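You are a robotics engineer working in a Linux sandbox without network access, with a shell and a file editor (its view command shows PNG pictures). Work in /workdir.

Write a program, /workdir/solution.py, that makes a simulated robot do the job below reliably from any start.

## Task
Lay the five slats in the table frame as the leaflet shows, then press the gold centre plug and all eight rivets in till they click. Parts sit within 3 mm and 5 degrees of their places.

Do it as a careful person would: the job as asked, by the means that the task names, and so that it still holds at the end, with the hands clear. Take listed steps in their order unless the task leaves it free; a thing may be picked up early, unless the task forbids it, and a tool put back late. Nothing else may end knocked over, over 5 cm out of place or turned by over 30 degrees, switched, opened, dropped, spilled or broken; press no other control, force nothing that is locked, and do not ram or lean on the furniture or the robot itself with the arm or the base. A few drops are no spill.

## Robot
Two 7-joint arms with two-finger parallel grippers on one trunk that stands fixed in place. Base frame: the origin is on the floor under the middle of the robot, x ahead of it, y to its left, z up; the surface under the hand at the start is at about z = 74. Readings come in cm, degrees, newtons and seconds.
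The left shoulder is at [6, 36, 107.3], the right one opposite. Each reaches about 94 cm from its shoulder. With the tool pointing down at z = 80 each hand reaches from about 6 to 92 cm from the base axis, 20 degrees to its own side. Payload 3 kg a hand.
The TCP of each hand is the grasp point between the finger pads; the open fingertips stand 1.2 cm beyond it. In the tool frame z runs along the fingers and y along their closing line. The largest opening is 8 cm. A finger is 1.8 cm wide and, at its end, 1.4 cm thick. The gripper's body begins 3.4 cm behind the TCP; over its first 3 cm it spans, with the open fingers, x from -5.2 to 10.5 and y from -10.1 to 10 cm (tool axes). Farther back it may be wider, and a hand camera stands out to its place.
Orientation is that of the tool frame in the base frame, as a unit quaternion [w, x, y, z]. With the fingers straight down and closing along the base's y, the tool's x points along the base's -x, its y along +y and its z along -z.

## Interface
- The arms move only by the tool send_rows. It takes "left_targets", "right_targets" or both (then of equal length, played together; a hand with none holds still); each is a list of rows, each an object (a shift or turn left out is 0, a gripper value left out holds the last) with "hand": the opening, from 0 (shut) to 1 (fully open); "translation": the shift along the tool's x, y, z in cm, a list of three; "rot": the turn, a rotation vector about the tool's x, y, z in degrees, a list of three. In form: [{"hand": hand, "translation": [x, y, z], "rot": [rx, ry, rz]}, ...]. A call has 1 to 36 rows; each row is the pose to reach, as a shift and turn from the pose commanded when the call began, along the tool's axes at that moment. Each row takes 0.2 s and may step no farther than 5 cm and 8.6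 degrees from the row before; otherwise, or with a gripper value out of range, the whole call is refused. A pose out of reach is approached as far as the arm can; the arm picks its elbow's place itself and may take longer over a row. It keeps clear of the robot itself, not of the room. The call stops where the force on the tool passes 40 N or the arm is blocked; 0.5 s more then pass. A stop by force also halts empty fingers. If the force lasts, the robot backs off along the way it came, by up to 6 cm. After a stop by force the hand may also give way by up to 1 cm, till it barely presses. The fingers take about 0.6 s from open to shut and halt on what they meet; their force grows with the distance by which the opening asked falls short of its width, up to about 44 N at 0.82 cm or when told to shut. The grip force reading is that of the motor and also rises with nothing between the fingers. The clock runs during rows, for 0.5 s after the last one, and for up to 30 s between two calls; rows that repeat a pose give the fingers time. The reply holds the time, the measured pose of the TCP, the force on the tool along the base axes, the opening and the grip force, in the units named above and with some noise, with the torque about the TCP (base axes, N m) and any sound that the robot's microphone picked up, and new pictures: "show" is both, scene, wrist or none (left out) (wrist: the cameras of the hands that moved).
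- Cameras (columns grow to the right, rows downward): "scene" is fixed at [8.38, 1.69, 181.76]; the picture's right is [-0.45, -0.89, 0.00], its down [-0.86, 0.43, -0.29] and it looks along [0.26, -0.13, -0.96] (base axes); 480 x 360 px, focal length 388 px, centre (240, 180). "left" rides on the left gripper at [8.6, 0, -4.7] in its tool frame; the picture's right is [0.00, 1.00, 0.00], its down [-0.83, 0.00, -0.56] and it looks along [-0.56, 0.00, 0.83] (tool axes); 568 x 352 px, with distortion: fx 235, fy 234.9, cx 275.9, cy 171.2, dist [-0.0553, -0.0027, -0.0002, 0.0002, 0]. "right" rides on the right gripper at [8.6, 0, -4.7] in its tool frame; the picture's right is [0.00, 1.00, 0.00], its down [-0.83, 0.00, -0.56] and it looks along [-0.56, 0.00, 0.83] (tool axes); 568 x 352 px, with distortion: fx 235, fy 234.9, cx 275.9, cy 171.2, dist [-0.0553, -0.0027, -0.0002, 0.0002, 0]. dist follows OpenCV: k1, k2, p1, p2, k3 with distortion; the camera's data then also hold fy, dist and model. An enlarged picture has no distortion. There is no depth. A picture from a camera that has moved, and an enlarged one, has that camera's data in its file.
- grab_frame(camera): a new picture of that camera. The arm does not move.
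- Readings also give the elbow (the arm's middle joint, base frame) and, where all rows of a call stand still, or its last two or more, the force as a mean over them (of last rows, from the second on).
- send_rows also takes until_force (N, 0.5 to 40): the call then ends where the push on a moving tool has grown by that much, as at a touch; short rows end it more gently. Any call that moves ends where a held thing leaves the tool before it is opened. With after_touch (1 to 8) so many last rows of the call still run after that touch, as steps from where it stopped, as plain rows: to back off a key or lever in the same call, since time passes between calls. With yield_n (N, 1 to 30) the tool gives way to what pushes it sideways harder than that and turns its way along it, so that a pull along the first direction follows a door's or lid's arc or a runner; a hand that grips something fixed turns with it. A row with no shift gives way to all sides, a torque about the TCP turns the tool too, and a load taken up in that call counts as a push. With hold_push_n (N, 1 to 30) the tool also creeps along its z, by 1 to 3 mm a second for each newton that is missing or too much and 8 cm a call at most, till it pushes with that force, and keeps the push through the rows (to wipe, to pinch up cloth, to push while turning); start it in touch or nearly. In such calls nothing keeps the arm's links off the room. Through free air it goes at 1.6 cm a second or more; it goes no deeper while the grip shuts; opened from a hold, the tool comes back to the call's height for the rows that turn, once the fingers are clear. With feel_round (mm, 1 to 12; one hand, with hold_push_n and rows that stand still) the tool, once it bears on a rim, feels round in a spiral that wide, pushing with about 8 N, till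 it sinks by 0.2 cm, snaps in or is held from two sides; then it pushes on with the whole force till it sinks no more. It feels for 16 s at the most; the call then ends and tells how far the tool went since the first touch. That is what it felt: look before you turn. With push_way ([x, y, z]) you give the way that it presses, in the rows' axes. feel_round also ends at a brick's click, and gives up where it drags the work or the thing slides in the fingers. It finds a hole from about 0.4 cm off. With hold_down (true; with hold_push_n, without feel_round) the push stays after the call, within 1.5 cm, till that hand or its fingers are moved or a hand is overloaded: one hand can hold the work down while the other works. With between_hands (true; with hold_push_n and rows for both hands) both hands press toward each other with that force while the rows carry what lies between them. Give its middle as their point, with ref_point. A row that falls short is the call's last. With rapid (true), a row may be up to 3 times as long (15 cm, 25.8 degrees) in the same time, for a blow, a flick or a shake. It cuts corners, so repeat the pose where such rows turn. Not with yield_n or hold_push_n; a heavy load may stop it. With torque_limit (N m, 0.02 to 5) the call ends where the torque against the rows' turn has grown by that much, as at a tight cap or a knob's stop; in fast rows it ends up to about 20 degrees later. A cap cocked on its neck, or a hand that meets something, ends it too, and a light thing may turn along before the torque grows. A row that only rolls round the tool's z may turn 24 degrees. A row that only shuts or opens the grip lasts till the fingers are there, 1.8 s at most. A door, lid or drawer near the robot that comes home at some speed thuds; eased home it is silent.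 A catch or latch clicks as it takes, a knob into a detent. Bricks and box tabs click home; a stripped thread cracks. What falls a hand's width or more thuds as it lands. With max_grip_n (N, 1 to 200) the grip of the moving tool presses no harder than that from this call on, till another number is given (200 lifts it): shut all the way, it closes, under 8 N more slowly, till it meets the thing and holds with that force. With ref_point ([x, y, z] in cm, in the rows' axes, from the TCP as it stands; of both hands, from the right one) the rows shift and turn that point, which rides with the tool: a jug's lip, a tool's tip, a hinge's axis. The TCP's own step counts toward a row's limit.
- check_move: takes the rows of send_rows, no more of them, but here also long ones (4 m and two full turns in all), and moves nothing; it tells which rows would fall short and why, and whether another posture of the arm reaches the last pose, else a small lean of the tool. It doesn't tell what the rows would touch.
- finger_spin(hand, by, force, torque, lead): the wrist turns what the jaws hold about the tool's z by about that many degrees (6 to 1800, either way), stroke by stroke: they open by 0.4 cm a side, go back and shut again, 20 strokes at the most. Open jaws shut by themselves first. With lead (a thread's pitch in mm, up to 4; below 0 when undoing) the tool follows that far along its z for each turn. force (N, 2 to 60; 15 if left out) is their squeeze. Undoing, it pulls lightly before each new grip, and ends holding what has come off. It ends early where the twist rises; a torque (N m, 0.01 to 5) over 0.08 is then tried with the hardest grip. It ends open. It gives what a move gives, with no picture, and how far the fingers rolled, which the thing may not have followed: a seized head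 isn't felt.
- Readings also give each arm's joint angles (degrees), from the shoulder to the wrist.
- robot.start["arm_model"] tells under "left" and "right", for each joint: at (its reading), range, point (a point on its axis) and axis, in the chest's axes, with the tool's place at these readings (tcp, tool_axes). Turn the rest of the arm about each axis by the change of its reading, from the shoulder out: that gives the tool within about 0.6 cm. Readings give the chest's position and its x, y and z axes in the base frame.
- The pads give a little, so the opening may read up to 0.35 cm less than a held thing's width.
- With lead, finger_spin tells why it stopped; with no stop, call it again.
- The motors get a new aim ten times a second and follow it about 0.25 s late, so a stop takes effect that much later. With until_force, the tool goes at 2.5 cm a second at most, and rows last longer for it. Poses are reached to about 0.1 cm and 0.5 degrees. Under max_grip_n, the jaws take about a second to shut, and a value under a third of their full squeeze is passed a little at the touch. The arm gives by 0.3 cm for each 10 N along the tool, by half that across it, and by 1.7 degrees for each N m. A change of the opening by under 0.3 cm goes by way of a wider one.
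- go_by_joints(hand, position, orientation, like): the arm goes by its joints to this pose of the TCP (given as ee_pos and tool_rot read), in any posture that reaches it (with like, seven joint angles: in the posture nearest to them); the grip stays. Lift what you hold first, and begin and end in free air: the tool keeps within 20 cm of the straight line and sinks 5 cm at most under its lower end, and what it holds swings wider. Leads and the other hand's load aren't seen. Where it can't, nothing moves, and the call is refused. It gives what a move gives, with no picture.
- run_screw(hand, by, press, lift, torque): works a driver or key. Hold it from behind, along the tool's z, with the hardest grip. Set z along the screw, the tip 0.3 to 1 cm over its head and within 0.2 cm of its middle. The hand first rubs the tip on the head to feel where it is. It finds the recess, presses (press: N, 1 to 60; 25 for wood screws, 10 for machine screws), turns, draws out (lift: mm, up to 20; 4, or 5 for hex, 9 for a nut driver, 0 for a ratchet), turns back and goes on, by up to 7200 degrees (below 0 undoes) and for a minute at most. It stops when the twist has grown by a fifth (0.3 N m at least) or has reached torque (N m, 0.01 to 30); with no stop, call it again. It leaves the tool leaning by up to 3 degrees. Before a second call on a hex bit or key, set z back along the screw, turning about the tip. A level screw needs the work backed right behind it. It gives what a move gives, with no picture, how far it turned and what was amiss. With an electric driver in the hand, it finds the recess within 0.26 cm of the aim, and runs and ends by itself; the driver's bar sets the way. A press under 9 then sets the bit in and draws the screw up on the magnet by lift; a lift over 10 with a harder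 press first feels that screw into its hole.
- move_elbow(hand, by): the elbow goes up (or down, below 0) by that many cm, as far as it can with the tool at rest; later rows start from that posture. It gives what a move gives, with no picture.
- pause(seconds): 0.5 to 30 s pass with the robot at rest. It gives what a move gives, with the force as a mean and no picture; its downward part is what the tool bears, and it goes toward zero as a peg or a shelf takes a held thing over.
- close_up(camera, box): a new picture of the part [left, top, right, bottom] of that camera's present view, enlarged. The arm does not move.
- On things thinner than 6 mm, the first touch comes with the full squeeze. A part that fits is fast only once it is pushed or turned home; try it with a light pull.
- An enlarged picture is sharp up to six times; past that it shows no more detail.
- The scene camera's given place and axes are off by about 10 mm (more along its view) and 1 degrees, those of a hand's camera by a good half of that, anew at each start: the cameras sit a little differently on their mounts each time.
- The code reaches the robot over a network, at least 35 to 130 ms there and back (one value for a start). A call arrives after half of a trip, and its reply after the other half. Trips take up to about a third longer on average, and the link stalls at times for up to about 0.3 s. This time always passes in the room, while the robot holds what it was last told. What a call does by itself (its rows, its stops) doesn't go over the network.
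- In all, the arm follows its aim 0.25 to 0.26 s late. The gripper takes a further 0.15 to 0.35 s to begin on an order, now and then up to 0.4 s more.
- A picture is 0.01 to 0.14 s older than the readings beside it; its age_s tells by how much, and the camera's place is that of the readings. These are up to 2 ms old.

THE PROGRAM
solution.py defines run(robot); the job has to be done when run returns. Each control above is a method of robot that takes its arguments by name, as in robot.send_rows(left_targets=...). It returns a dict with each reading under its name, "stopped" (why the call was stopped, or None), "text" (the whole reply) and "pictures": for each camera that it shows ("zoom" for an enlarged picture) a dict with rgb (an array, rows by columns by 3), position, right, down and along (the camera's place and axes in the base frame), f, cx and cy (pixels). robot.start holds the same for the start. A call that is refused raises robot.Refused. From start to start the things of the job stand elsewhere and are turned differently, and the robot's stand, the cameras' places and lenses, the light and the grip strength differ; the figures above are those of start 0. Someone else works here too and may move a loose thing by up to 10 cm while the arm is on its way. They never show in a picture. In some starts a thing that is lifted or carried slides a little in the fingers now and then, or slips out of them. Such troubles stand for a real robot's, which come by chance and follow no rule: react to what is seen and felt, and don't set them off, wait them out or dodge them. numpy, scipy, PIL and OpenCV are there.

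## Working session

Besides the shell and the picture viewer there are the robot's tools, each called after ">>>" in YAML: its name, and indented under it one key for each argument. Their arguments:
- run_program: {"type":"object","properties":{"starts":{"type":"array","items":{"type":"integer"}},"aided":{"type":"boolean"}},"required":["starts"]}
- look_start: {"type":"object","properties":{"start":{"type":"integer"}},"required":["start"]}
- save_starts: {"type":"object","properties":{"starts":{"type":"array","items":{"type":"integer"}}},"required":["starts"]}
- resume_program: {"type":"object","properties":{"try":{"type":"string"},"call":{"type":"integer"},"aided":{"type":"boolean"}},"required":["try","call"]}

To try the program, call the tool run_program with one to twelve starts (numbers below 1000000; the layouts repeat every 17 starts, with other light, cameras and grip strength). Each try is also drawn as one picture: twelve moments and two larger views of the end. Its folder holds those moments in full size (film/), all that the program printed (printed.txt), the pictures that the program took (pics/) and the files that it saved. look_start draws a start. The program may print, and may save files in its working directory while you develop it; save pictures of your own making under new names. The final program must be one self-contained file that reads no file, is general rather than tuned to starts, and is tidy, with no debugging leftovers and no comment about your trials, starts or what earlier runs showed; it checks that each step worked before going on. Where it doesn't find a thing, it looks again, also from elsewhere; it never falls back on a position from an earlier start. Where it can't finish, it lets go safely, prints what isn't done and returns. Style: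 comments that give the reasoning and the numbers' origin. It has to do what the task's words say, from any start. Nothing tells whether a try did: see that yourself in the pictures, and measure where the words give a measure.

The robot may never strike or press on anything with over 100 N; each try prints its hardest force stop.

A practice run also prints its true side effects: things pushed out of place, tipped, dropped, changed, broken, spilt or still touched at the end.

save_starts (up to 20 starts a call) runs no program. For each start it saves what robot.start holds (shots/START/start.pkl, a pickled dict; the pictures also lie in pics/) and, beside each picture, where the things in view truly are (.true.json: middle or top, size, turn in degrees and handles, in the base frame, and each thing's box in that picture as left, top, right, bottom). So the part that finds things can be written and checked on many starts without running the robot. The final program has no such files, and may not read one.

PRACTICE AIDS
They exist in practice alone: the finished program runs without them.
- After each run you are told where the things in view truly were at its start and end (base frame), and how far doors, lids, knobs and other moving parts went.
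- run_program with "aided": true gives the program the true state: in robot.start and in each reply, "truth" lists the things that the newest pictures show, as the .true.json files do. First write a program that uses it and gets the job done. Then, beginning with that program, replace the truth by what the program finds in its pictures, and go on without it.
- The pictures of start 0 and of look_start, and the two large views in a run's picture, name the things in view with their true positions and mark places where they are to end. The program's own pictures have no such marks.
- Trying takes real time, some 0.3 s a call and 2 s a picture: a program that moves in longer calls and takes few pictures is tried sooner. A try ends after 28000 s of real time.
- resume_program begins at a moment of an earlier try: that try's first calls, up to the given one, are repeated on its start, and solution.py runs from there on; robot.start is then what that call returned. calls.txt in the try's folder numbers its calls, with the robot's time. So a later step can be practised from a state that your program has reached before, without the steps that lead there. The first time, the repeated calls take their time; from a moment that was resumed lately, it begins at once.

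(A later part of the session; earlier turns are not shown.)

```bash
cd /workdir && cat src/d_find.py src/e_plan.py
```

```text
# ---------------------------------------------------------------- finding things

def ramp(values, low, high):
    return np.clip((values - low) / (high - low), 0, 1).astype(np.float32)


def disc(radius):
    size = 2 * int(radius) + 1
    return cv2.getStructuringElement(cv2.MORPH_ELLIPSE, (size, size))


def woodness(view):
    """Red less blue, over the brightness: teak has 0.5 to 1, all else under 0.3."""
    rgb = view.blurred(0.7)
    return ramp((rgb[..., 0] - rgb[..., 2]) / (rgb.mean(2) + 5), 0.25, 0.5)


def goldness(view):
    """The lack of blue against green: about 0.8 on the plug, 0.5 on teak."""
    rgb = view.blurred(0.7)
    return ramp((rgb[..., 1] - rgb[..., 2]) / (rgb[..., 1] + 10), 0.45, 0.65)


def blackness(view, scale):
    """Small colourless patches that are darker, or less green, than what is round them.

    A head's top can shine as bright as the board, but it is never green, while
    a shadow on the board always is.
    """
    rgb = view.blurred(0.7)
    light = rgb.mean(2) + 1
    green = cv2.GaussianBlur((rgb[..., 1] - rgb[..., 0]) / (light + 10), (0, 0), 0.7)
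    window = np.ones((2 * int(1.5 * scale) + 1,) * 2)
    darker = 1 - light / cv2.morphologyEx(light, cv2.MORPH_CLOSE, window)
    greyer = cv2.morphologyEx(np.maximum(green, 0), cv2.MORPH_CLOSE, window) - np.maximum(green, 0)
    return (np.maximum(ramp(darker, 0.15, 0.5), ramp(greyer, 0.04, 0.1) * ramp(darker, 0, 0.05))
            * (1 - ramp(green, 0.05, 0.13)) * (1 - woodness(view)))


def seen_at(views, images, points):
    """Each view's image at the points, and whether the view sees them."""
    return (np.array([sample(image, view.project(points)) for view, image in zip(views, images)]),
            np.array([view.shows(points) for view in views]))


def mean_seen(values, seen, least=1):
    count = seen.sum(0)
    return ((values * seen).sum(0) / np.maximum(count, 1) * (count >= least)).astype(np.float32)


def stencil(polygons, yaw, half, cell):
    """Convex outlines, turned by yaw and filled in on a square grid round the origin."""
    middle = int(half / cell)
    image = np.zeros((2 * middle + 1,) * 2, np.float32)
    for polygon in polygons:
        corners = (polygon @ turn(yaw * UP).T)[:, 1::-1] / cell + middle
        cv2.fillConvexPoly(image, cv2.convexHull(np.round(16 * corners).astype(np.int32)), 1, shift=4)
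    return image


def best_match(image, grid, templates):
    """The score and pose of the best of the (yaw, template) pairs on a ground grid."""
    best = (-np.inf, None)
    for yaw, template in templates:
        scores = cv2.filter2D(image, -1, template, borderType=cv2.BORDER_CONSTANT)
        at = np.unravel_index(scores.argmax(), scores.shape)
        if scores[at] > best[0]:
            best = (scores[at], Pose(grid[at], turn(yaw * UP)))
    return best


def contrast_template(inside, rim):
    """Scores the mean inside a stencil less the mean of a rim of so many cells round it."""
    outside = cv2.dilate(inside, disc(rim)) - inside
    return inside / inside.sum() - outside / outside.sum()


def find_frame(view, grid, cell, yaws, laid=()):
    """Ring, rails and laid slats, brown on the green board; None if they aren't there."""
    redness = np.log((view.rgb[..., 0] + 5) / (view.rgb[..., 1] + 5))
    values, seen = seen_at([view], [redness], grid)
    green = np.percentile(values[seen], 5)
    image = ramp(values[0] - green, 0.05, 0.25)
    templates = []
    ring = stencil([RING.corners], 0, 17, cell) - stencil([RING.corners * 0.94], 0, 17, cell)
    for yaw in yaws:
        rails = stencil([rail.corners for rail in RAILS] + list(laid), yaw, 17, cell)
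        templates.append((yaw, contrast_template(np.maximum(ring, rails), 1.6 / cell)))
    score, pose = best_match(image, grid, templates)
    return pose if score > 0.3 else None  # the frame scores about 0.6


def balance_white(arm, view, frame):
    """Takes out the camera's colour cast by the board's green round the frame."""
    pixels = view.project(frame.to_base(ground_grid((-16, -16), (16, 16), BOARD_Z, 0.5)))
    colours = sample(view.rgb, pixels)[view.sees(pixels)] + 1
    green = colours[:, 1] / colours[:, 0]
    board = np.median(colours[green > np.percentile(green, 80)], axis=0)
    arm.white_balance = (arm.white_balance * BOARD_COLOUR * board[1] / board).astype(np.float32)


def find_leaflet(views, board):
    """The white card behind the board: paler inside its front's border than the table outside."""
    def border(inset):
        side = np.linspace(inset / 28, 0.6, 10)[:, None] * [9.65, 0, 26.5] + [-9.65, 0, 0]
        foot = side[0] + np.linspace(-20, 20, 12)[:, None] * EY
        return np.r_[foot, side + (21 - inset) * EY, side - (21 - inset) * EY]

    # Closing wipes out the print on the card.
    colours = [np.log(cv2.morphologyEx(view.blurred(0.7), cv2.MORPH_CLOSE, disc(3)) + 1)
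               for view in views]
    places = ground_grid((22, -20), (46, 20), TABLE_Z, 0.8).reshape(-1, 1, 3)
    best = (-np.inf, None)
    for yaw in range(-30, 31, 3):
        (inside, seen), (outside, seen_too) = (
            seen_at(views, colours, board.to_base(places + border(inset) @ turn(yaw * UP).T))
            for inset in (0.8, -0.8))
        grey = np.abs(outside[..., 0] - outside[..., 1]) < 0.06
        paler = np.clip(inside.min(-1) - outside.max(-1), -0.2, 0.2) * grey
        scores = mean_seen(paler, seen & seen_too).mean(1)
        if scores.max() > best[0]:
            best = (scores.max(), board * Pose(places[scores.argmax(), 0], turn(yaw * UP)))
    front = [Shape(PALE, LEAFLET[:4], spacing=1.0)]
    return Fit(views, best[1], front, [1, 1, 0, 0, 0, 3], 1.5).pose if best[0] > 0.04 else None


SLAT_LEEWAY = [2, 2, 1.5, 3, 4, 8]


def fit_slat(views, kind, pose, reach, leeway=SLAT_LEEWAY):
    """The slat's pose, and a score from 0 to 1 in which sides, ends and holes count alike."""
    if reach > 0.5:  # from far off the small holes would catch on to the wrong edges
        pose = Fit(views, pose, kind.shapes[:1], leeway, reach).pose
    fit = Fit(views, pose, kind.shapes, leeway, 0.4)
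    piece = np.where(fit.shape > 0, 2, np.abs(fit.points[:, 1]) < 1.99)
    return fit.pose, np.mean([fit.share(piece == number) for number in np.unique(piece)] or [0])


def find_slats(views, grid, cell):
    """The slats that lie in the area of a ground grid, best match first."""
    wood = mean_seen(*seen_at(views, [woodness(view) for view in views], grid))
    templates = {kind: [(yaw, contrast_template(stencil([kind.top], yaw, 16, cell), 1 / cell))
                        for yaw in range(0, 360 if kind.seat else 180, 4)] for kind in SLATS}
    found = []
    for _ in range(8):
        score, rough = max((best_match(wood, grid, templates[kind]) for kind in SLATS),
                           key=lambda match: match[0])
        if score < 0.3:
            break
        # The stencils differ little, so the edges and holes decide which slat it is.
        fits = [(kind, *fit_slat(views, kind, rough.nudged([0, 0, 0, 0, 0, flip]), 1.5))
                for kind in SLATS for flip in ((0, 180) if kind.seat else (0,))]
        kind, pose, quality = max(fits, key=lambda fit: fit[2])
        if quality > 0.5:
            found.append(Part(kind, pose, quality))
        else:
            pose = rough
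        place = np.abs(pose.to_local(grid))
        wood[(place[..., 0] < kind.top[:, 0].max() + 0.5) & (place[..., 1] < 2.3)] = 0
    return found


def directions(count):
    """Directions spread evenly over the sphere."""
    z = np.linspace(0.999, -0.999, count)
    a = np.arange(count) * np.pi * (3 - math.sqrt(5))
    return np.c_[np.sqrt(1 - z**2) * np.cos(a), np.sqrt(1 - z**2) * np.sin(a), z]


def stem_direction(views, black, kind, head):
    """The pin's axis whose stem, where it shows beside the head, covers most black."""
    axes = directions(450)
    stems = head + axes[:, None] * np.linspace(-0.6, kind.tip, 8)[:, None]
    gain = np.zeros(len(axes))
    for view, image in zip(views, black):
        pixels = view.project(stems)
        out = np.linalg.norm(pixels - view.project(head), axis=2) / view.scale(head)
        shown = np.diff(np.maximum(out, kind.width / 2), axis=1) * view.shows(stems[:, 1:])
        gain += ((sample(image, pixels[:, 1:]) - 0.6) * shown).sum(1)
    return axes[gain.argmax()]


def fit_head(views, black, kind, head):
    """The pin with its head about here, in the attitude that explains most edges."""
    standing = Fit(views, Pose(head), kind.shapes, (1, 1, 1, 0, 0, 0), 0.5)
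    leaning = [Fit(views, Pose(head, turn(swing(UP, axis))), kind.shapes, (1, 1, 1, 25, 25, 0), 0.5)
               for axis in (UP, stem_direction(views, black, kind, head))]
    # A pin that stands free is exactly upright, so that fit has a head start.
    fit = max([standing] + leaning, key=lambda fit: (fit.hits - 0.5 + 0.08 * (fit is standing)).sum())
    return Part(kind, fit.pose, fit.share())


def find_pins(views, kind, grid, cell, heights, most=20):
    """Pins of one kind over a ground grid: blobs that all views put in one place."""
    black = [blackness(view, float(np.median(view.scale(grid)))) for view in views]
    heads = [goldness(view) for view in views] if kind is PLUG else black
    blob = contrast_template(stencil([circle(0.4 * kind.width, 0)], 0, 3, cell), 0.9 / cell)
    scores = []
    for height in heights:
        values, seen = seen_at(views, heads, grid + height * UP)
        values = np.array([cv2.filter2D(layer, -1, blob) for layer in values])
        seen = np.array([cv2.erode(layer.astype(np.uint8), disc(0.7 / cell)) for layer in seen])
        # The square root lets a view that shows nothing there weigh heavily.
        scores.append(mean_seen(np.sqrt(np.maximum(values, 0)), seen, least=2) ** 2)
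    scores, found = np.array(scores), []
    for _ in range(most):
        level, row, column = np.unravel_index(scores.argmax(), scores.shape)
        if scores[level, row, column] < 0.25:
            break
        head = grid[row, column] + heights[level] * UP
        scores[:, np.linalg.norm((grid - head)[..., :2], axis=2) < kind.width / 2 + 0.5] = 0
        if mean_seen(*seen_at(views, heads, head[None]))[0] < 0.3:
            continue  # made up of the rays to pins that are found already
        pin = fit_head(views, black, kind, head)
        if pin.quality > kind.least_quality:
            found.append(pin)
            for view, image in zip(views, heads):
                for solid in kind.solids:
                    hull = cv2.convexHull(view.project(pin.pose.to_base(solid * 1.2)).astype(np.int32))
                    cv2.fillConvexPoly(image, hull, 0)
    return found


# ---------------------------------------------------------------- room for the hand

# In the tool frame: the gripper's body, the box on its back, the camera, the wrist.
HAND_BODY = np.concatenate([surface([-2.3, -10.1, -6.4], [2.3, 10.1, -3.4], 1.0),
                            surface([-2.3, -10.1, -11.0], [2.3, 10.1, -7.4], 2.5),
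                            surface([-5.2, -5.0, -8.5], [-2.3, 5.0, -4.7], 1.0),
                            surface([2.3, -2.5, -9.0], [9.7, 2.5, -5.0], 1.0),
                            surface([9.7, -2.5, -10.0], [11.3, 2.5, -6.4], 1.0),
                            surface([-4.4, -4.4, -15.0], [4.4, 4.4, -11.0], 2.2),
                            surface([-7.0, -7.0, -28.0], [7.0, 7.0, -15.0], 3.5)])


@functools.lru_cache(maxsize=None)
def hand_points(shut, opened):
    """The hand, with the room its fingers sweep between two openings."""
    finger = []
    for z in np.r_[np.arange(FINGER_TIP, -2.0, -0.39), -2.7, -3.4]:
        # Measured in the hand camera: a finger swells over the 3.1 cm behind its tip.
        half, thickness = (np.interp(z, [-1.9, FINGER_TIP], ends) for ends in ([1.05, 0.9], [2.5, 1.4]))
        finger.append(surface([-half, shut / 2, z], [half, opened / 2 + thickness, z], 0.55))
    finger = np.concatenate(finger)
    return np.concatenate([finger, finger * [1, -1, 1], HAND_BODY])


class Bench:
    """What is known of the things on the bench."""

    def __init__(self, frame):
        self.board = frame  # the frame starts out in the board's middle
        self.frame = frame
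        self.leaflet = None
        self.loose = []  # parts, in the base frame
        self.fitted = {}  # by their place; their poses are in the frame's axes

    def fitted_parts(self, kinds=KINDS):
        return [Part(part.kind, self.frame * part.pose)
                for part in self.fitted.values() if part.kind in kinds]

    def free_places(self, kind):
        return [place for place in PLACES if place.kind is kind and place not in self.fitted]

    def available(self, kind):
        """The loose parts of a kind, less the dark spots that only pass for one from afar."""
        return [part for part in self.loose if part.kind is kind and part.misses < 2]

    def unaccounted(self, kinds):
        """Whether one of these is neither fitted nor known to lie anywhere."""
        return any(len(self.free_places(kind)) > len(self.available(kind)) for kind in kinds)

    def things(self, without=None, kinds=KINDS):
        """The holders, the frame and the parts, as obstacles."""
        pieces = [self.board.to_base(corners) for corners in HOLDERS]
        pieces.append(self.frame.to_base(FRAME_BULK))
        for part in self.loose + self.fitted_parts():
            if part is not without and part.kind in kinds:
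                pieces += part.pieces
        return [Solid(corners) for corners in pieces]

    def screens(self):
        """What can hide a pin."""
        return self.things(kinds=SLATS) + [Solid(self.board.to_base(BOARD), -0.1)]

    def solids(self, without=None):
        """All that the hand has to keep off."""
        # Till the leaflet is found, the whole bench behind the board is out of bounds.
        leaflet = self.leaflet.to_base(LEAFLET) if self.leaflet else self.board.to_base(LEAFLET_AREA)
        return self.things(without) + [
            Solid(self.board.to_base(TABLE)), Solid(self.board.to_base(BOARD)),
            Solid(self.board.to_base(WALL), 1.5), Solid(leaflet, 1.0)]


class Grip:
    """A way to hold a part: the part's pose in the tool frame, and what speaks against it."""

    def __init__(self, held, opening, cost):
        self.held, self.opening, self.cost = held, opening, cost

    def tool(self, part_pose):
        return part_pose * self.held.inverse()


def lean_of(tool):
    return angle_between(tool.R[:, 2], -UP)


def fingertip_drop(axes):
    """How far the fingertips' lowest edge lies below the TCP."""
    return FINGER_TIP * abs(axes[2, 2]) + 0.9 * abs(axes[2, 0])


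def slat_grips(slat):
    """Across the slat, near its middle, and clear of what it lies on."""
    kind = slat.kind
    straight = min(kind.top[8, 0] - 1.0, 8.0)  # the fingers have to bear on both long sides
    for flip, pitch, depth, room in itertools.product(
            (0, 180), (0, 12, -12, 24, -24), (1.0, 0.6), (1.6, 1.0, 0.6)):
        axes = tool_axes(flip, pitch)
        for shift in np.linspace(-straight, straight, 17):
            yield Grip(Pose([shift, 0, fingertip_drop(axes) - depth], axes).inverse(), kind.width + room,
                       abs(shift) / 3 + abs(pitch) / 8 + 5 * (1.0 - depth) + 0.5 * (1.6 - room))


def pin_grips(pin):
    """By the head; best in the pads' lengthwise groove, the fingertips level with its underside."""
    level = heading(np.cross(pin.pose.R[2], UP)) - 90  # the spin that has both pads at one height
    spins = np.arange(0, 360, 15) if pin.upright else level + np.array([0, 180, 12, 192, -12, 168])
    pitches = (0, 8, -8, 16, -16, 24, -24, 32, -32) if pin.upright else np.arange(-55, 56, 5)
    for spin, pitch in itertools.product(spins, pitches):
        axes = tool_axes(spin, pitch)
        tool = pin.pose * Pose(R=axes)
        if lean_of(tool) > 50:
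            continue
        # Pitched by over 20 degrees one way, the head hides the stem from the camera.
        cost = abs(pitch) / 8 + 2 * (pitch > 20) + (lean_of(tool) / 30) ** 2 + 5 * abs(tool.R[2, 1])
        # The farther out at the fingertips, the more easily a head rolls or slips off them.
        for side, (depth, risk), room in itertools.product(
                (0, 0.35, -0.35), ((0.85, 0), (0.65, 0.6), (1.0, 1), (1.15, 5)), (1.4, 0.7)):
            yield Grip(Pose([side, 0, depth], axes.T), pin.kind.width + room,
                       cost + 3 * abs(side) + risk + 0.5 * (1.4 - room))


def stem_grips(pin):
    """By the stem of a pin that stands on its head; the hand leans, to have room to lay it down."""
    for yaw, tilt in itertools.product(range(0, 360, 15), (30, -30, 40, -40)):
        axes = tool_axes(yaw, tilt)
        tool = Pose(pin.pose.to_base([0, 0, -1.2]), axes).backed(FINGER_TIP)
        yield Grip(tool.inverse() * pin.pose, pin.kind.width + 0.8, abs(tilt) / 12)


def rough_grips(pin):
    """Round the whole of a pin, low down and from any side: enough to take it somewhere else."""
    corners = pin.pose.to_base(pin.kind.corners) - pin.pose.p
    for yaw, tilt, side in itertools.product(range(0, 360, 10), (0, 12, -12, 24, -24), (0, 0.5, -0.5)):
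        axes = tool_axes(yaw, tilt)
        closing, extent = axes[:, 1], corners @ axes[:, 1]
        tips = ((extent.max() + extent.min()) / 2 * closing + side * np.cross(closing, UP)
                + (corners[:, 2].min() + 0.15) * UP)
        tool = Pose(pin.pose.p + tips + fingertip_drop(axes) * UP - FINGER_TIP * axes[:, 2] * [1, 1, 0], axes)
        askew = abs(math.sin(2 * math.radians(angle_between(closing, pin.pose.R[:, 2]))))
        yield Grip(tool.inverse() * pin.pose, math.ceil(2 * np.ptp(extent)) / 2 + 0.8,
                   abs(tilt) / 12 + 2 * abs(side) + 3 * askew + abs(closing @ pin.pose.R[:, 2]))


def pushes(part):
    """Level pushes square on a part's outline: where, which way, how far, and the pose after it."""
    corners = part.pose.to_base(part.kind.corners) * [1, 1, 0]
    rim = corners[ConvexHull(corners[:, :2]).vertices]
    rim = np.r_[rim, rim[:1]]
    way = np.r_[0, np.cumsum(np.linalg.norm(np.diff(rim, axis=0), axis=1))]
    spread = corners.var(0).sum() / 2  # about the mean square of the weight's distance from the middle
    for at in np.linspace(0, way[-1], 24, endpoint=False):
        edge = np.searchsorted(way, at, "right") - 1
        along = unit(rim[edge + 1] - rim[edge])
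        point, inward = rim[edge] + (at - way[edge]) * along, np.cross(UP, along)
        lever = np.cross(point - part.pose.p, inward)[2]
        for distance in (3, 5):
            # Sliding friction shares the push between a slide and a turn by its lever.
            slide = distance / (1 + lever**2 / spread)
            yield point, inward, distance, Pose(part.pose.p + slide * inward,
                                                turn(math.degrees(slide * lever / spread) * UP) @ part.pose.R)


def crowding(room):
    """The cost of a clearance; the arm keeps to its aim within about 0.1 cm."""
    return math.inf if room < 0.1 else 0.4 / room - 0.4


def awkwardness(arm, tool):
    """A slight cost for a hand that is far from its easiest yaw and upright."""
    yaw, _ = arm.yaw_and_lean(tool)
    return (wrap(yaw) / 120) ** 2 + (lean_of(tool) / 40) ** 2


def cheapest(options, first_cost, further_cost):
    """The option with the least sum of both costs, and that sum; the second is slow to get."""
    best, least = None, math.inf
    for cost, option in sorted(((first_cost(o), o) for o in options), key=lambda pair: pair[0]):
        if cost >= least:
            break
        cost += further_cost(option)
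        if cost < least:
            best, least = option, cost
    return best, least


def approach_room(arm, tool, points, solids):
    """The hand's clearance on its way down to this pose; none if it is out of reach."""
    if lean_of(tool) > 56 or not (arm.reaches(tool) and arm.reaches(tool.raised(9))):
        return 0.0
    room = clearance(tool.to_base(points), solids)
    if room >= 0.1:
        room = min([room] + [clearance(tool.raised(h).to_base(points), solids) for h in (1, 4, 8)])
    return room
```

```bash
cd /workdir && cat src/f_scout.py
```

```text
# ---------------------------------------------------------------- getting about

CARRY_Z = 8.0  # over the rails; a held pin's tip then clears the set pins by 2 cm


def no_lower_than(pose, z):
    return pose.raised(max(0.0, z - pose.p[2]))


def sight(direction, slope):
    """A line of sight toward a direction, so many degrees off straight down."""
    return turn(direction * UP) @ turn(-slope * EY) @ -UP


class Pilot:
    """Moves one arm at a time round the things on the bench; the other stays parked."""

    def __init__(self, controls):
        self.robot = Robot(controls)
        self.bench = None
        self.active = None

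    def swept(self, arm, opening):
        """The points of the hand and of what it holds, in the tool frame."""
        points = hand_points(0, math.ceil(max(arm.gap - 0.1, opening or 0)))
        return np.r_[points, arm.held.pose.to_base(arm.held.kind.skin)] if arm.held else points

    def route(self, arm, goal, opening):
        """Up, across and down; across by way of the frame's side where that is roomier."""
        hub = self.bench.board.to_base([0, 12 * arm.sign, 0])
        routes = []
        for height in (CARRY_Z, 14, 24):
            z = self.bench.board.p[2] + height
            first, last = no_lower_than(arm.aim, z), no_lower_than(goal, z)
            routes.append((height / 8, [first, last]))
            way = arm.line(first, last)
            middle = way[(len(way) - 1) // 2]
            for pull in (0.3, 0.6, 1.0):
                via = middle.shifted(pull * (hub - middle.p) * [1, 1, 0])
                routes.append((height / 8 + pull, [first, via, last]))
                routes.append((height / 8 + pull + 0.5,
                               [first, Pose(via.p, first.R), Pose(via.p, last.R), last]))
        points, solids = self.swept(arm, opening), self.bench.solids()

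        def hazard(route):
            poses = [pose for leg in zip(route[1], route[1][1:]) for pose in arm.line(*leg)]
            room = min(clearance(pose.to_base(points), solids) for pose in poses)
            return 5 * crowding(room) + 2 * sum(not arm.reaches(pose) for pose in poses)

        best, _ = cheapest(routes, lambda route: route[0], hazard)
        if best is None:
            raise Trouble("no free way for the hand")
        return best[1] + [goal]

    def travel(self, arm, goal, opening=None):
        if self.active not in (None, arm):
            self.park()
        self.active = arm
        first, *stations = self.route(arm, goal, opening)
        if first.p[2] > arm.aim.p[2] + 0.1:
            must(arm.move(first, rest=0))  # fingers and elbow move only once the hand is clear
        # Each 20 degrees round the shoulder swing the elbow out by some 1.5 cm.
        start = heading(first.p - arm.shoulder)
        for _, stretch in itertools.groupby(arm.way(stations) + [goal] * 2,
                                            lambda pose: int((heading(pose.p - arm.shoulder) - start) / 20)):
            arm.straighten()
            must(arm.play(list(stretch), opening))

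    def park(self):
        """Takes the active arm aside, over the end of the board."""
        if self.active:
            y = self.bench.board.p[1] + 44 * self.active.sign
            self.travel(self.active, Pose([52, y, self.bench.board.p[2] + 27], DOWN))
            self.active = None

    def arms_for(self, point):
        """The arm on a point's side, and the other too if it can pass the parked one."""
        y = point[1] - self.bench.board.p[1]
        return sorted((arm for arm in self.robot.arms if y * arm.sign > -18),
                      key=lambda arm: np.linalg.norm(point - arm.shoulder))

    def viewpoint(self, arm, target, wish, distance, earlier):
        """The pose that sees a target most nearly along a wished line, but not along earlier ones."""
        across = turn(heading(target - arm.shoulder) * UP) @ EY
        options = [(arm.aimed_at(target, turn(lean * across) @ tool_axes(yaw, tilt), distance * far), far)
                   for yaw, tilt, lean, far in itertools.product(
                       range(-105, 106, 15), (0, 10, -10, 20, -20), (0, 15, -15), (1, 1.3))]
        points, solids = self.swept(arm, FULL_OPENING), self.bench.solids()

        def mismatch(option):
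            line = option[0].R @ arm.mount.R[:, 2]
            return (angle_between(line, wish) / 10 + awkwardness(arm, option[0]) + 5 * (option[1] - 1)
                    + sum(max(0, 28 - angle_between(line, other)) / 3 for other in earlier))

        def hindrance(option):
            if approach_room(arm, option[0], points, solids) < 1:
                return math.inf
            ray = target - np.arange(2.5, distance, 0.5)[:, None] * (option[0].R @ arm.mount.R[:, 2])
            return 3 * (clearance(ray, solids) < 0.4)

        best, _ = cheapest(options, mismatch, hindrance)
        return best and best[0]

    def look(self, arm, area, shots):
        """Pictures of an area; each shot is a target, a line of sight and a distance."""
        views = []
        for target, wish, distance in shots:
            earlier = [unit(target - view.camera.p) for view in views]
            pose = self.viewpoint(arm, target, wish, distance, earlier)
            if pose:
                self.travel(arm, pose, None if arm.held else FULL_OPENING)
                views.append(arm.picture(area))
        if len(views) < min(2, len(shots)):
            raise Trouble("no place to look from")
        return views


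# ---------------------------------------------------------------- keeping track of things

class Scout(Pilot):
    """Finds the things of the job and keeps the bench's record true."""

    def __init__(self, controls):
        super().__init__(controls)
        self.troubles = 0  # with the present step
        self.frame_lost = False
        self.unsure_at = None  # round this point the record is in doubt

    def find_bench(self):
        """Finds the frame from high above."""
        left, right = self.robot.arms
        must(right.move(Pose([52, -42, 108], DOWN)))
        floor = ground_grid((25, -35), (90, 35), 78.5, 0.4)  # the bench, at the rails' height
        for x, y, tilt in ((50, 12, 15), (56, 0, 10), (46, 0, 25), (56, 22, 0)):
            must(left.move(Pose([x, y, 112], tool_axes(0, tilt)), rest=2))
            frame = find_frame(left.picture(floor.reshape(-1, 3)), floor, 0.4, range(-90, 90, 3))
            if frame:
                self.bench, self.active = Bench(frame), left
                return
        raise Trouble("the table frame is nowhere to be seen")

    def calibrate_camera(self, arm):
        bench = self.bench
        for twist in (0, 15, -15):
            middle = bench.frame.p
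            views = self.look(arm, bench.frame.to_base(box([-6.5, -12.5, 0], [6.5, 12.5, 0])), [
                (middle, sight(direction + twist, slope), distance) for direction, slope, distance
                in ((55, 29, 22), (0, 54, 21), (-55, 29, 22), (0, 14, 24))])
            balance_white(arm, views[-1], bench.frame)
            views += self.look(arm, bench.frame.to_base(FRAME_BULK), [
                (middle, sight(-30 * arm.sign, 20), 38)])
            frame = calibrate(arm, views, bench.frame)
            if Fit(views, frame, RAIL_HOLES, np.zeros(6), 0.15).share() > 0.6:
                bench.frame = frame
                if not bench.loose:
                    bench.board = frame
                return
            self.find_frame_again(arm)
        raise Trouble(f"the {arm.side} camera could not be calibrated on the frame")

    def scan_side(self, arm, twist=0):
        self.scan(arm, self.bench.board.to_base([4, 32 * arm.sign, BOARD_Z]), [26, 30], twist)

    def scan(self, arm, middle, half, twist=0):
        """Looks over an area from five places and lists its loose parts afresh."""
        bench, size = self.bench, half[0]
        views = self.look(arm, around(middle, [*half, 3]), [
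            (middle + size * np.array([x, y, 0]), sight(direction + twist, slope), 1.45 * size)
            for x, y, direction, slope in ((-0.3, -0.25, 0, 14), (0, 0, -40, 32), (0.3, 0.1, 0, 20),
                                           (0, 0, 40, 32), (-0.3, 0.4, 0, 14))])
        if arm.sign > 0 and size > 20:
            bench.leaflet = find_leaflet(views, bench.board) or bench.leaflet
        if bench.leaflet:
            views = [view.without([bench.leaflet.to_base(LEAFLET)]) for view in views]
        low, high, rails = middle[:2] - half, middle[:2] + half, bench.frame.p[2]
        before = [part for part in bench.loose if (np.abs(part.pose.p - middle)[:2] < half).all()]
        bench.loose = [part for part in bench.loose if part not in before]
        for z in (BOARD_Z + 1.1, 2.0):  # lying on the bench, or on top of the frame
            if bench.unaccounted(SLATS):
                wooden = [bench.board.to_base(holder) for holder in HOLDERS] + pieces_of(
                    part for part in bench.loose + bench.fitted_parts() if part.kind in SLATS)
                self.add(find_slats([view.without(wooden) for view in views],
                                    ground_grid(low - 12, high + 12, rails + z, 0.4), 0.4), before)
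        heights = np.arange(0.7, 9.0 if bench.fitted else 4.3, 0.5)
        views = [view.behind(bench.screens()) for view in views]
        grid = ground_grid(low, high, rails + TABLE_Z, 0.2)
        for kind in PINS:
            if bench.free_places(kind):
                self.add(find_pins(views, kind, grid, 0.2, heights), before)

    def add(self, parts, before):
        """Lists found parts, but none inside another thing: a dark hole can pass for a rivet."""
        for part in sorted(parts, key=lambda part: -part.quality):
            core = part.pose.to_base([[0, 0, -0.5 if part.kind in SLATS else 0]])
            if self.bench.free_places(part.kind) and clearance(core, self.bench.things()) > 0.15:
                for old in before:
                    if old.kind is part.kind and np.linalg.norm(old.pose.p - part.pose.p) < 1:
                        part.failures, part.misses = old.failures, old.misses
                self.bench.loose.append(part)

    def scan_round(self, point):
        """For a part that was moved or has slipped: it is within 10 cm or so."""
        middle = np.r_[point[:2], self.bench.board.p[2] + BOARD_Z]
        self.scan(self.arms_for(middle)[0], middle, [17, 17], 15 * (self.troubles % 3 - 1))

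    def search(self, kind):
        """Scans the whole bench, from new places each time, till a part of this kind turns up."""
        bench = self.bench
        for twist, side in itertools.product((20, -20, 40, -40), (*self.robot.arms, None)):
            if side:
                self.scan_side(side, twist)
            else:
                self.scan(self.robot.arms[twist > 0], bench.board.to_base([0, 0, BOARD_Z]), [20, 20], twist)
            if bench.available(kind):
                return
        raise Lost(f"no {kind.name} is to be found")

    def look_closely(self, arm, kind, pose):
        """Two close pictures of a part; after a trouble, from the other side."""
        slat, side = kind in SLATS, arm.sign * (-1) ** self.troubles
        area = pose.to_base(box([-15, -4, -2], [15, 4, 1])) if slat else around(pose.p, [4, 4, 2])
        return self.look(arm, area, [(pose.p, sight(direction, 30), 26 if slat else 17)
                                     for direction in (50 * side, 0)])

    def measure(self, views, kind, pose):
        """The part near a pose; None if it isn't there."""
        if kind in SLATS:
            pose, quality = fit_slat(views, kind, pose, 1.0)
            return Part(kind, pose, quality) if quality > 0.6 else None
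        grid = ground_grid(pose.p - 2.5, pose.p + 2.5, pose.p[2], 0.15)
        views = [view.behind(self.bench.screens()) for view in views]
        found = find_pins(views, kind, grid, 0.15, np.arange(-1.2, 1.3, 0.3), most=3)
        found = [pin for pin in found if np.linalg.norm(pin.pose.p - pose.p) < 1.2]
        return max(found, key=lambda pin: pin.quality, default=None)

    def track_frame(self, views, hidden=(), reach=0.5):
        """Follows the frame, which lies loose, and notes whether it has got out of reach."""
        bench, frame, leeway = self.bench, self.bench.frame, np.array([1, 1, 0, 0, 0, 3]) * reach
        views = [view.without(list(hidden) + pieces_of(bench.loose + bench.fitted_parts(PINS)))
                 for view in views]
        laid, fits = [part for part in bench.fitted.values() if part.kind in SLATS], []
        if laid:  # they hide the rails, but show the frame's yaw just as well
            faces = [Shape(WOOD, slat.pose.to_base(slat.kind.top), spacing=0.5) for slat in laid]
            fits.append(Fit(views, frame, faces, leeway, reach))
            frame, leeway, reach = fits[0].pose, [0.3, 0.1, 0, 0, 0, 0.1], 0.4
        cover = [frame.to_base(corners) for corners in SPACERS + pieces_of(laid)]
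        fits.append(Fit([view.without(cover) for view in views], frame,
                        RAILS + [RING] + RAIL_HOLES, leeway, reach))
        # With most slats laid, the glimpses of rail between them are too few to count against it.
        good = [fit for fit in fits if len(fit.hits) >= 20 and fit.share() >= 0.45]
        self.frame_lost = not good or any(len(fit.hits) >= 70 for fit in fits if fit not in good)
        if not self.frame_lost:
            bench.frame = good[-1].pose

    def find_frame_again(self, arm):
        bench, last = self.bench, self.bench.frame
        for direction in (0, 40, -40):
            yaw = round(heading(last.R[:, 0]))
            views = self.look(arm, around(last.p, [26, 26, 0]), [
                (last.p, sight(direction + turned, slope), 38) for turned, slope in ((0, 10), (40, 30))])
            laid = pieces_of(part for part in bench.fitted.values() if part.kind in SLATS)
            grid = ground_grid(last.p - 30, last.p + 30, last.p[2], 0.4)
            bench.frame = find_frame(views[0], grid, 0.4, range(yaw - 60, yaw + 61, 3), laid) or last
            self.track_frame(views, reach=1.5)
            if not self.frame_lost:
                return
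            bench.frame = last
        raise Trouble("the table frame is not to be found")
```

```bash
cd /workdir && cat src/g_job.py
```

```text
# ---------------------------------------------------------------- taking and leaving

class Handler(Scout):
    """Takes parts up in a grip that they can be fitted in, and puts them down again."""

    def best_release(self, arm, held, solids, goals):
        """Of the goals (cost, pose, ...), the best that the hand has room for, and its cost."""
        back = held.pose.inverse()
        points = hand_points(held.kind.width, held.kind.width + 0.8)
        return cheapest(
            goals, lambda goal: goal[0] + awkwardness(arm, goal[1] * back),
            lambda goal: 0 if approach_room(arm, goal[1] * back, points, solids) > 0.12 else math.inf)

    def delivery(self, arm, held, solids):
        """Where to fit a held part: (cost, its pose when let go, the place), and the whole cost."""
        kind, places = held.kind, self.bench.free_places(held.kind)
        poses = [self.bench.frame * place.pose for place in places]
        if kind in SLATS:
            far = [np.linalg.norm(pose.p - arm.shoulder) / 5 for pose in poses]
            spins, heights = (0, 180) if kind is LONG else (0,), (2.0,)
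        else:  # the holes that the other arm would find hardest come first
            other = self.robot.arms[arm is self.robot.left]
            far = [-np.linalg.norm(pose.p - other.shoulder) / 5 for pose in poses]
            spins, heights = range(0, 360, 15), (0.25, 0.45, 0.65, 0.85, 1.1)
        return self.best_release(arm, held, solids, [
            (cost - min(far) + 2 * height, pose.nudged([0, 0, height, 0, 0, spin]), place)
            for place, pose, cost in zip(places, poses, far) for spin in spins for height in heights])

    def resting_pose(self, arm):
        """A free spot beside the frame for the held part, mostly lying as it did when it was taken."""
        kind, board, things = arm.held.kind, self.bench.board, self.bench.things()
        lies = [np.eye(3) if kind in SLATS else arm.taken.pose.R]
        if arm.taken.inverted:  # tipped this far about the fingers' closing line, it falls on its side
            lies = [arm.taken.pose.R @ turn(angle * arm.held.pose.R[1]) for angle in (75, -75)]
        goals = []
        for lie, x, y, yaw in itertools.product(lies, (0, 8, -8), (26, 29, 23, 32, 20), range(0, 360, 15)):
            height = BOARD_Z - (kind.corners @ lie[2]).min()
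            pose = Pose(board.to_base([x, y * arm.sign, height]), turn(yaw * UP) @ lie)
            room = clearance(pose.to_base(kind.skin), things, 6)
            if room > 0.5:
                # The hand will lean over a lying pin's head; along x neither frame nor holder is in its way.
                leaning = Pose(pose.p, tool_axes(heading(pose.R[:, 2]), 40))
                crosswise = 0 if kind in SLATS else abs(pose.R[1, 2]) + (not arm.reaches(leaning))
                goals.append((abs(x) / 8 - room + 4 * crosswise, pose))
        goal, _ = self.best_release(arm, arm.held, self.bench.solids(), [
            (cost, pose.raised(0.2)) for cost, pose in goals])
        return goal[1].raised(-0.2) if goal else arm.taken.pose

    def choose_grip(self, part, grips, to_fit):
        """The best arm and grip for a part, or None; to_fit counts the delivery in that grip too."""
        solids, known = self.bench.solids(without=part), {}

        def first_cost(option):
            arm, grip = option
            return grip.cost + awkwardness(arm, grip.tool(part.pose)) + 3 * arms.index(arm)

        def further_cost(option):
            arm, grip = option
            points = hand_points(part.kind.width - 0.2, grip.opening)
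            cost = crowding(approach_room(arm, grip.tool(part.pose), points, solids))
            # A pin is round, so its spin in the fingers makes no difference later on.
            key = (arm, *grip.held.p, *grip.held.R[:, 2 if part.kind in PINS else 0].round(2))
            if to_fit and cost < math.inf and key not in known:
                known[key] = self.delivery(arm, Part(part.kind, grip.held), solids)[1]
            return cost + known.get(key, 0)

        arms = self.arms_for(part.pose.p)
        return cheapest(itertools.product(arms, grips), first_cost, further_cost)[0]

    def fetch(self, kind):
        """Takes up a part of this kind; one that lies badly is first moved to a better spot."""
        bench = self.bench
        if not bench.available(kind):
            self.search(kind)
        # A fallen pin needs a leaning hand, so it comes while there is a choice of holes.
        part = min(bench.available(kind), key=lambda part: (
            part.failures // 2, part.upright, self.arms_for(part.pose.p)[0] is not self.active))
        part.failures += 1
        part.misses += 1
        views = self.look_closely(self.arms_for(part.pose.p)[0], kind, part.pose)
        found = self.measure(views, kind, part.pose)
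        if found is None:
            self.unsure_at = part.pose.p
            raise Trouble(f"the {kind.name} is not where it was")
        part.doubted &= np.linalg.norm(found.pose.p - part.pose.p) < 0.2  # it was a false alarm
        part.pose, part.misses = found.pose, 0
        grips = list(slat_grips(part) if kind in SLATS else pin_grips(part))
        choice = self.choose_grip(part, grips, to_fit=True)
        if choice:
            return self.pick(part, *choice)
        if kind in PINS:
            grips = stem_grips(part) if part.inverted else rough_grips(part)
        choice = self.choose_grip(part, grips, to_fit=False)
        if choice:
            self.pick(part, *choice)
            self.set_down(choice[0])
        else:
            self.shove(part)
        raise Trouble(f"the {kind.name} had to be moved for a better grip")

    def last_look(self, arm, part):
        """Someone may have moved the part while the hand was on its way."""
        kind, skin = part.kind, part.pose.to_base(part.kind.skin)
        view = arm.picture(box(skin.min(0) - 1, skin.max(0) + 1) if kind in PINS else
                           np.concatenate([around(point, 1.0) for point in skin]))
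        leeway = [0.3, 0.3, 0, 0, 0, 1]
        if kind in SLATS:
            pose, quality = fit_slat([view], kind, part.pose, 0.5, leeway)
        else:
            fit = Fit([view.behind(self.bench.screens())], part.pose, kind.shapes, leeway, 0.5)
            pose, quality = fit.pose, fit.share()
        # From so close a wall can hide most of a pin, so the second try trusts the earlier views.
        if (quality < 0.55 or np.linalg.norm(pose.p - part.pose.p) > 0.3) and not part.doubted:
            part.doubted = True
            raise Trouble(f"the {kind.name} is not where it was")

    def pick(self, part, arm, grip):
        kind, tool = part.kind, grip.tool(part.pose)
        self.travel(arm, tool.raised(4), grip.opening)
        self.last_look(arm, part)
        part.doubted = False
        arm.settle_at(tool.raised(1.6))
        stopped = arm.move(tool, step=0.2, until_force=4)
        if stopped and arm.pose.p[2] > tool.p[2] + 0.25:
            raise Trouble(f"the fingers met something beside the {kind.name}")
        arm.fingers(0, rows=5)
        if arm.empty or (kind in SLATS and not arm.holds(kind)):
            arm.fingers(grip.opening)
            raise Trouble(f"the fingers did not close on the {kind.name}")
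        self.bench.loose.remove(part)
        arm.held, arm.taken = Part(kind, arm.pose.inverse() * part.pose), part
        # Slowly at first, and along an upright pin's axis, since it may stand in a hole.
        way = part.pose.R[:, 2] if kind in PINS and part.upright else UP
        must(arm.move(arm.aim.shifted(2.6 * way), step=0.65, rest=0))

    def let_go(self, arm, room):
        """Opens the fingers by so much and lifts them clear."""
        arm.fingers(arm.gap + 0.1 + room, rows=4)
        arm.held = None
        arm.move(arm.aim.raised(2.5), step=0.6, rest=0)

    def set_down(self, arm):
        """Puts the held part down on the bench."""
        tool = self.resting_pose(arm) * arm.held.pose.inverse()
        self.travel(arm, tool.raised(2))
        arm.move(tool, step=0.15, until_force=3)
        arm.taken.pose = arm.pose * arm.held.pose
        self.let_go(arm, 0.8)
        self.bench.loose.append(arm.taken)

    def touching(self, points, tilts=(0,), pushed=None):
        """The best arm, and its poses that have the shut fingertips on these points; or None.

        A pushed part is in the way only at the first point.
        """
        solids, options = [self.bench.solids(), self.bench.solids(without=pushed)], []
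        for arm, yaw, tilt in itertools.product(self.arms_for(points[0]), range(0, 360, 15), tilts):
            axes = tool_axes(yaw, tilt)
            lift = fingertip_drop(axes) * UP - FINGER_TIP * axes[:, 2] * [1, 1, 0]
            options.append((arm, [Pose(point + lift, axes) for point in points]))

        def hindrance(option):
            cost = 0
            for number, pose in enumerate(option[1]):
                if cost < math.inf:
                    cost += crowding(approach_room(option[0], pose, hand_points(0, 0), solids[number > 0]))
            return cost

        return cheapest(options, lambda o: awkwardness(o[0], o[1][0]) + 5 * (o[0] is not self.active),
                        hindrance)[0]

    def shove(self, part):
        """Pushes a part that the fingers can't get round, from its side, to more room."""
        things, skin = self.bench.things(without=part), part.kind.skin
        middle = skin[np.abs(skin[:, 0]) < 2]  # where it is to be gripped
        low = part.pose.to_base(part.kind.corners)[:, 2].min()

        def worth(push):
            moved = push[3]
            off_board = np.abs(self.bench.board.to_local(moved.p))[:2] - [14, 40]
            return (clearance(moved.to_base(middle), things, 4) - push[2] / 10 - max(0, off_board.max()) / 2
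                    + 2 * min(0, clearance(moved.to_base(skin), things)))

        for point, inward, distance, moved in sorted(pushes(part), key=worth, reverse=True):
            # The shut fingertips are 0.9 to 1.4 cm from their middle to their sides.
            way = [np.r_[point[:2], low + 0.45] + along * inward
                   for along in np.linspace(-1.7, distance - 1.2, 3)]
            found = self.touching(way, (0, 20, -20), part)
            if found:
                arm, (start, _, end) = found
                self.travel(arm, start.raised(4), 0)
                arm.settle_at(start.raised(2.5))
                must(arm.move(start, step=0.3, until_force=4))
                part.pose = moved
                arm.move(end, step=0.4, until_force=5)  # a slat slides at under 1 N
                arm.move(arm.aim.shifted(-0.5 * inward))
                self.unsure_at = moved.p
                return
        raise Trouble(f"there is no room for the fingers round the {part.kind.name}")

    def measure_held(self, arm, view):
        """The part may have slid or swung in the fingers; only the pads' faces fix it."""
        held, kind = arm.held, arm.held.kind
        # A stand-in with the tool's axes lets the leeway be given along those.
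        local = Pose(R=held.pose.R)
        shapes = [Shape(s.mix, local.to_base(s.corners), s.solid, s.spacing) for s in kind.shapes]
        leeway, swung = ([0.2, 0.1, 0.3, 3, 4, 0], 12) if kind in PINS else ([0.7, 0.1, 0.3, 1, 3, 1], 3)

        def doubt(start):  # slides are common, swings are rare
            return np.linalg.norm(np.multiply(start, [0.04, 0.04, swung / 100]))

        # Short searches from many starts: a long one could catch an edge behind the part.
        best, most = None, -math.inf
        for x, z, pitch in sorted(itertools.product(range(-2, 3), range(3), range(-2, 3)), key=doubt):
            if most > 0.95 - doubt((x, z, pitch)):
                break
            start = (view.tool * Pose(held.pose.p)).nudged([0.35 * x, 0, 0.3 * z, 0, swung * pitch, 0])
            fit = Fit([view], start, shapes, leeway, 0.2)
            if fit.evenness() - doubt((x, z, pitch)) > most:
                best, most = fit, fit.evenness() - doubt((x, z, pitch))
        if best.evenness() < 0.5:
            raise Trouble(f"the {kind.name} can't be made out in the fingers")
        held.pose = view.tool.inverse() * best.pose * local


# ---------------------------------------------------------------- the job

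STEM = PinKind.underside - PinKind.tip  # a pin this far over its place has its tip on the slat
MOST_TROUBLES = 12  # with one step


def must_hold(arm):
    if not arm.holds(arm.held.kind):
        raise Trouble(f"the {arm.held.kind.name} is no longer square in the fingers")


class Builder(Handler):
    """Fits the parts one by one."""

    def hover(self, arm, height, area):
        """Brings the held part to this height over a free place and pictures both.

        Returns the place, the part's pose when let go, in the frame's axes, and
        the view with the held part hidden.
        """
        for _ in range(3):
            must_hold(arm)
            goal, _ = self.delivery(arm, arm.held, self.bench.solids())
            if goal is None:
                raise Trouble(f"the {arm.held.kind.name} can't be fitted in this grip")
            _, release, place = goal
            target = self.bench.frame.to_base(place.pose.p)
            tool = Pose(target + height * UP, release.R) * arm.held.pose.inverse()
            if place.slat:
                tool = self.clear_of_hole(arm, tool, target + PinKind.underside * UP)
            self.travel(arm, tool)
            must_hold(arm)
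            before = arm.held.pose
            view = arm.picture(np.r_[around(tool.to_base(before.p), area), around(target, area)])
            self.measure_held(arm, view)
            if np.linalg.norm(turn_vector(before.R.T @ arm.held.pose.R)) < 5:
                return (place, self.bench.frame.inverse() * release,
                        view.without(map(view.tool.to_base, arm.held.pieces)))
        raise Trouble(f"the {arm.held.kind.name} keeps swinging in the fingers")

    @staticmethod
    def clear_of_hole(arm, tool, hole):
        """The tool's pose, drawn back toward its camera till the held pin doesn't cover the hole."""
        rim = hole + circle(arm.held.kind.hole_radius, 0)
        cover = [Solid(piece, 0.4) for piece in arm.held.pieces + finger_solids(arm.gap)]
        for distance in np.arange(0, 6.1, 0.5):
            pose = tool.shifted(distance * unit(tool.R[:, 0] * [1, 1, 0]))
            if not screened(arm.mount.p, pose.to_local(rim), cover).any():
                break
        return pose

    # ---- slats

    def lay_slat(self, arm):
        bench, kind = self.bench, arm.held.kind
        place, release, view = self.hover(arm, 2.6, [15, 20, 4])
        self.track_frame([view])
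        if self.frame_lost:
            raise Trouble("the table frame is not where it was")
        seat = Pose(place.pose.p, release.R)
        tool = bench.frame * seat * arm.held.pose.inverse()
        # A finger is all but as thick as the gap between two slats, so its tip stays
        # above the neighbour, and the slat settles between the spacers when let go.
        tips = tool.p[2] - fingertip_drop(tool.R)
        floor = bench.frame.p[2] + (kind.thickness if bench.fitted else 0.6)
        tool = tool.raised(max(0.0, floor + 0.1 - tips))
        arm.settle_at(tool.raised(0.8))
        arm.move(tool, step=0.15, until_force=4)
        must_hold(arm)
        self.let_go(arm, 0.5)
        # It counts as loose till it is seen to lie in its seat.
        slat = arm.taken
        slat.pose = bench.frame * seat
        bench.loose.append(slat)
        views = self.look_closely(arm, kind, slat.pose)
        found = self.measure(views, kind, slat.pose)
        if found is None:
            self.unsure_at = slat.pose.p
            raise Trouble(f"the {kind.name} is not where it was laid")
        slat.pose = found.pose
        self.track_frame(views)
        lies = bench.frame.inverse() * slat.pose
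        off = (lies.to_base(kind.top) - seat.to_base(kind.top))[[4, 13]]  # the middles of both ends
        if (np.abs(off) > [0.35, 0.25, 0.3]).any():
            raise Trouble(f"the {kind.name} does not lie in its seat")
        bench.loose.remove(slat)
        level = Pose(np.r_[lies.p[:2], seat.p[2]], turn(heading(lies.R[:, 0]) * UP))
        bench.fitted[place] = Part(kind, level)

    # ---- pins

    def find_hole(self, view, place):
        """The middle of the slat's hole over a pin's place, in the frame's axes.

        Pressing shifts the loose frame a little; the hole shows by how much.
        """
        bench, slat = self.bench, self.bench.fitted[place.slat]
        holes = slat.pose.to_base([[x, 0, 0] for x, _ in slat.kind.holes])
        number = np.linalg.norm(holes - place.pose.p, axis=1).argmin()
        pose = bench.frame * slat.pose
        fit = Fit([view.without(pieces_of(bench.fitted_parts(PINS)))], pose,
                  [slat.kind.shapes[0], slat.kind.shapes[1 + number]], [0.4, 0.3, 0, 0, 0, 0], 0.4)
        self.frame_lost = fit.share(fit.shape == 1) < 0.5
        if self.frame_lost:
            raise Trouble(f"the hole in the {slat.kind.name} is not where it was")
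        bench.frame = bench.frame.shifted(fit.pose.p - pose.p)
        return holes[number]

    def set_pin(self, arm):
        bench, kind = self.bench, arm.held.kind
        place, release, view = self.hover(arm, STEM + 2.6, [1.5, 2.5, 1.5])
        hole, rail_hole, seated = self.find_hole(view, place), place.pose.p, place.pose.p[2]
        heard = len(self.robot.sounds)

        def tool_at(point, height):
            return bench.frame * Pose([*point[:2], seated + height], release.R) * arm.held.pose.inverse()

        # One picture tells least along the line of sight, so a miss is sought that way.
        toward_camera = bench.frame.R.T @ unit(arm.pose.R[:, 0] * [1, 1, 0])
        for offset in (0, 0.2, -0.2, 0.4, -0.4):
            point = hole + offset * toward_camera
            arm.settle_at(tool_at(point, STEM + 0.4), within=0.08)
            arm.move(tool_at(point, STEM - 0.9), step=0.12, until_force=4)
            must_hold(arm)
            if arm.pose.p[2] < tool_at(point, STEM - 0.5).p[2]:
                break
        else:
            raise Trouble(f"the {kind.name} does not go into the slat")
        # If the two holes differ, the stem now draws the slat's over the rail's.
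        rail_hole = rail_hole + (point - hole) / 2
        for offset in (0, 0.2, -0.2, 0.35, -0.35):
            point = rail_hole + offset * EX
            arm.move(tool_at(point, 1.1), step=0.15, rest=0)
            if not arm.move(tool_at(point, release.p[2] - seated), step=0.1, until_force=4):
                break
            if arm.pose.p[2] < tool_at(point, 0.58).p[2]:  # 0.7 would be on top of the rail
                break
        else:
            raise Trouble(f"the {kind.name} does not go into the rail")
        must_hold(arm)
        self.let_go(arm, 0.8)
        slat = bench.fitted[place.slat]
        slat.pose.p[0] = np.clip(slat.pose.p[0], -0.1, 0.1)  # the stem's play in the holes
        bench.fitted[place] = Part(kind, place.pose)
        self.press(place, heard)

    def press(self, place, heard):
        """Presses a pin's head with the shut fingertips till it clicks.

        The barb passes at under 6 N. With no click since so many sounds were
        heard, the pin counts as loose again unless it is seen to be home.
        """
        top = self.bench.frame.to_base(place.pose.p + PinKind.top * UP)
        found = self.touching([top + 1.1 * UP])
        if found is None:
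            raise Trouble(f"there is no room to press the {place.kind.name}")
        arm, (tool,) = found
        self.travel(arm, tool.raised(1.4), 0)
        arm.settle_at(tool)
        for force in (6, 10, 16, 25):
            arm.move(tool.raised(-1.3 - force / 25), step=0.08, until_force=force)  # 10 N bend the arm 0.3 cm
            arm.move(tool.raised(-0.5), step=0.3, rest=0)
            if "snap" in self.robot.sounds[heard:]:
                return
        if not self.is_home(self.look_closely(arm, place.kind, Pose(top)), place):
            del self.bench.fitted[place]
            self.unsure_at = top
            raise Trouble(f"the {place.kind.name} did not click home")

    def is_home(self, views, place):
        """Whether a pin's head lies on its slat; resting on its barb it stands 0.45 cm higher."""
        pose = self.bench.frame * place.pose
        views = [view.behind(self.bench.screens()) for view in views]
        fit = Fit(views, pose, place.kind.shapes[:1], [0.3, 0.3, 0.5, 0, 0, 0], 0.5)
        return fit.share() > 0.5 and (np.abs(fit.pose.p - pose.p) < [0.3, 0.3, 0.2]).all()

    def inspect(self):
        """Looks the finished top over, and presses again where a pin doesn't look home."""
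        bench = self.bench
        views = self.look(self.active, bench.frame.to_base(box([-9, -14, 1], [9, 14, 3])), [
            (bench.frame.p, sight(direction, 35), 27) for direction in (45, -45)])
        self.track_frame(views)
        if self.frame_lost:
            raise Trouble("the slats are not where they were")
        for place in PLACES:
            if place.slat and place in bench.fitted and not self.is_home(views, place):
                self.press(place, len(self.robot.sounds))

    # ---- the whole

    def recover(self):
        """After a trouble: lifts the hand clear and makes sure of what is in doubt."""
        arm = self.active
        arm.move(no_lower_than(arm.aim, self.bench.board.p[2] + CARRY_Z), step=0.8)
        if arm.held and arm.empty:
            arm.held, self.unsure_at = None, arm.pose.p
        elif arm.held:
            arm.held.failures += 1
            if arm.held.kind in SLATS or arm.held.failures > 1 or not arm.holds(arm.held.kind):
                self.set_down(arm)
        if self.frame_lost:
            self.find_frame_again(arm)
        if self.unsure_at is not None:
            self.scan_round(self.unsure_at)
            self.unsure_at = None

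    def persist(self, step, *arguments):
        """Runs a step, again and again if it meets trouble."""
        for self.troubles in range(MOST_TROUBLES):
            try:
                if self.troubles and self.bench:
                    self.recover()
                return step(*arguments)
            except Trouble as trouble:
                if isinstance(trouble, Lost) or self.troubles == MOST_TROUBLES - 1:
                    raise
                print("trying again:", trouble)

    def fit_next(self, kind):
        if not self.active.held:
            self.fetch(kind)
        (self.lay_slat if kind in SLATS else self.set_pin)(self.active)

    def build(self):
        self.persist(self.find_bench)
        for arm in self.robot.arms:
            self.persist(self.calibrate_camera, arm)
            self.persist(self.scan_side, arm)
        for _ in range(3):
            for kind in KINDS:
                while self.bench.free_places(kind):
                    self.persist(self.fit_next, kind)
            self.persist(self.inspect)
            if len(self.bench.fitted) == len(PLACES):
                return

    def withdraw(self):
        """Puts down what is still held and takes the hand away from the work."""
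        if self.active and self.active.held:
            self.set_down(self.active)
        self.park()

    def undone(self):
        fitted = self.bench.fitted if self.bench else {}
        return [place.kind.name for place in PLACES if place not in fitted]


def run(robot):
    builder = Builder(robot)
    for step in (builder.build, lambda: builder.persist(builder.withdraw)):
        try:
            step()
        except Trouble as trouble:
            print("gave up:", trouble)
    undone = builder.undone()
    print("not done: " + ", ".join(undone) if undone else "done: all slats laid, all pins home")
```

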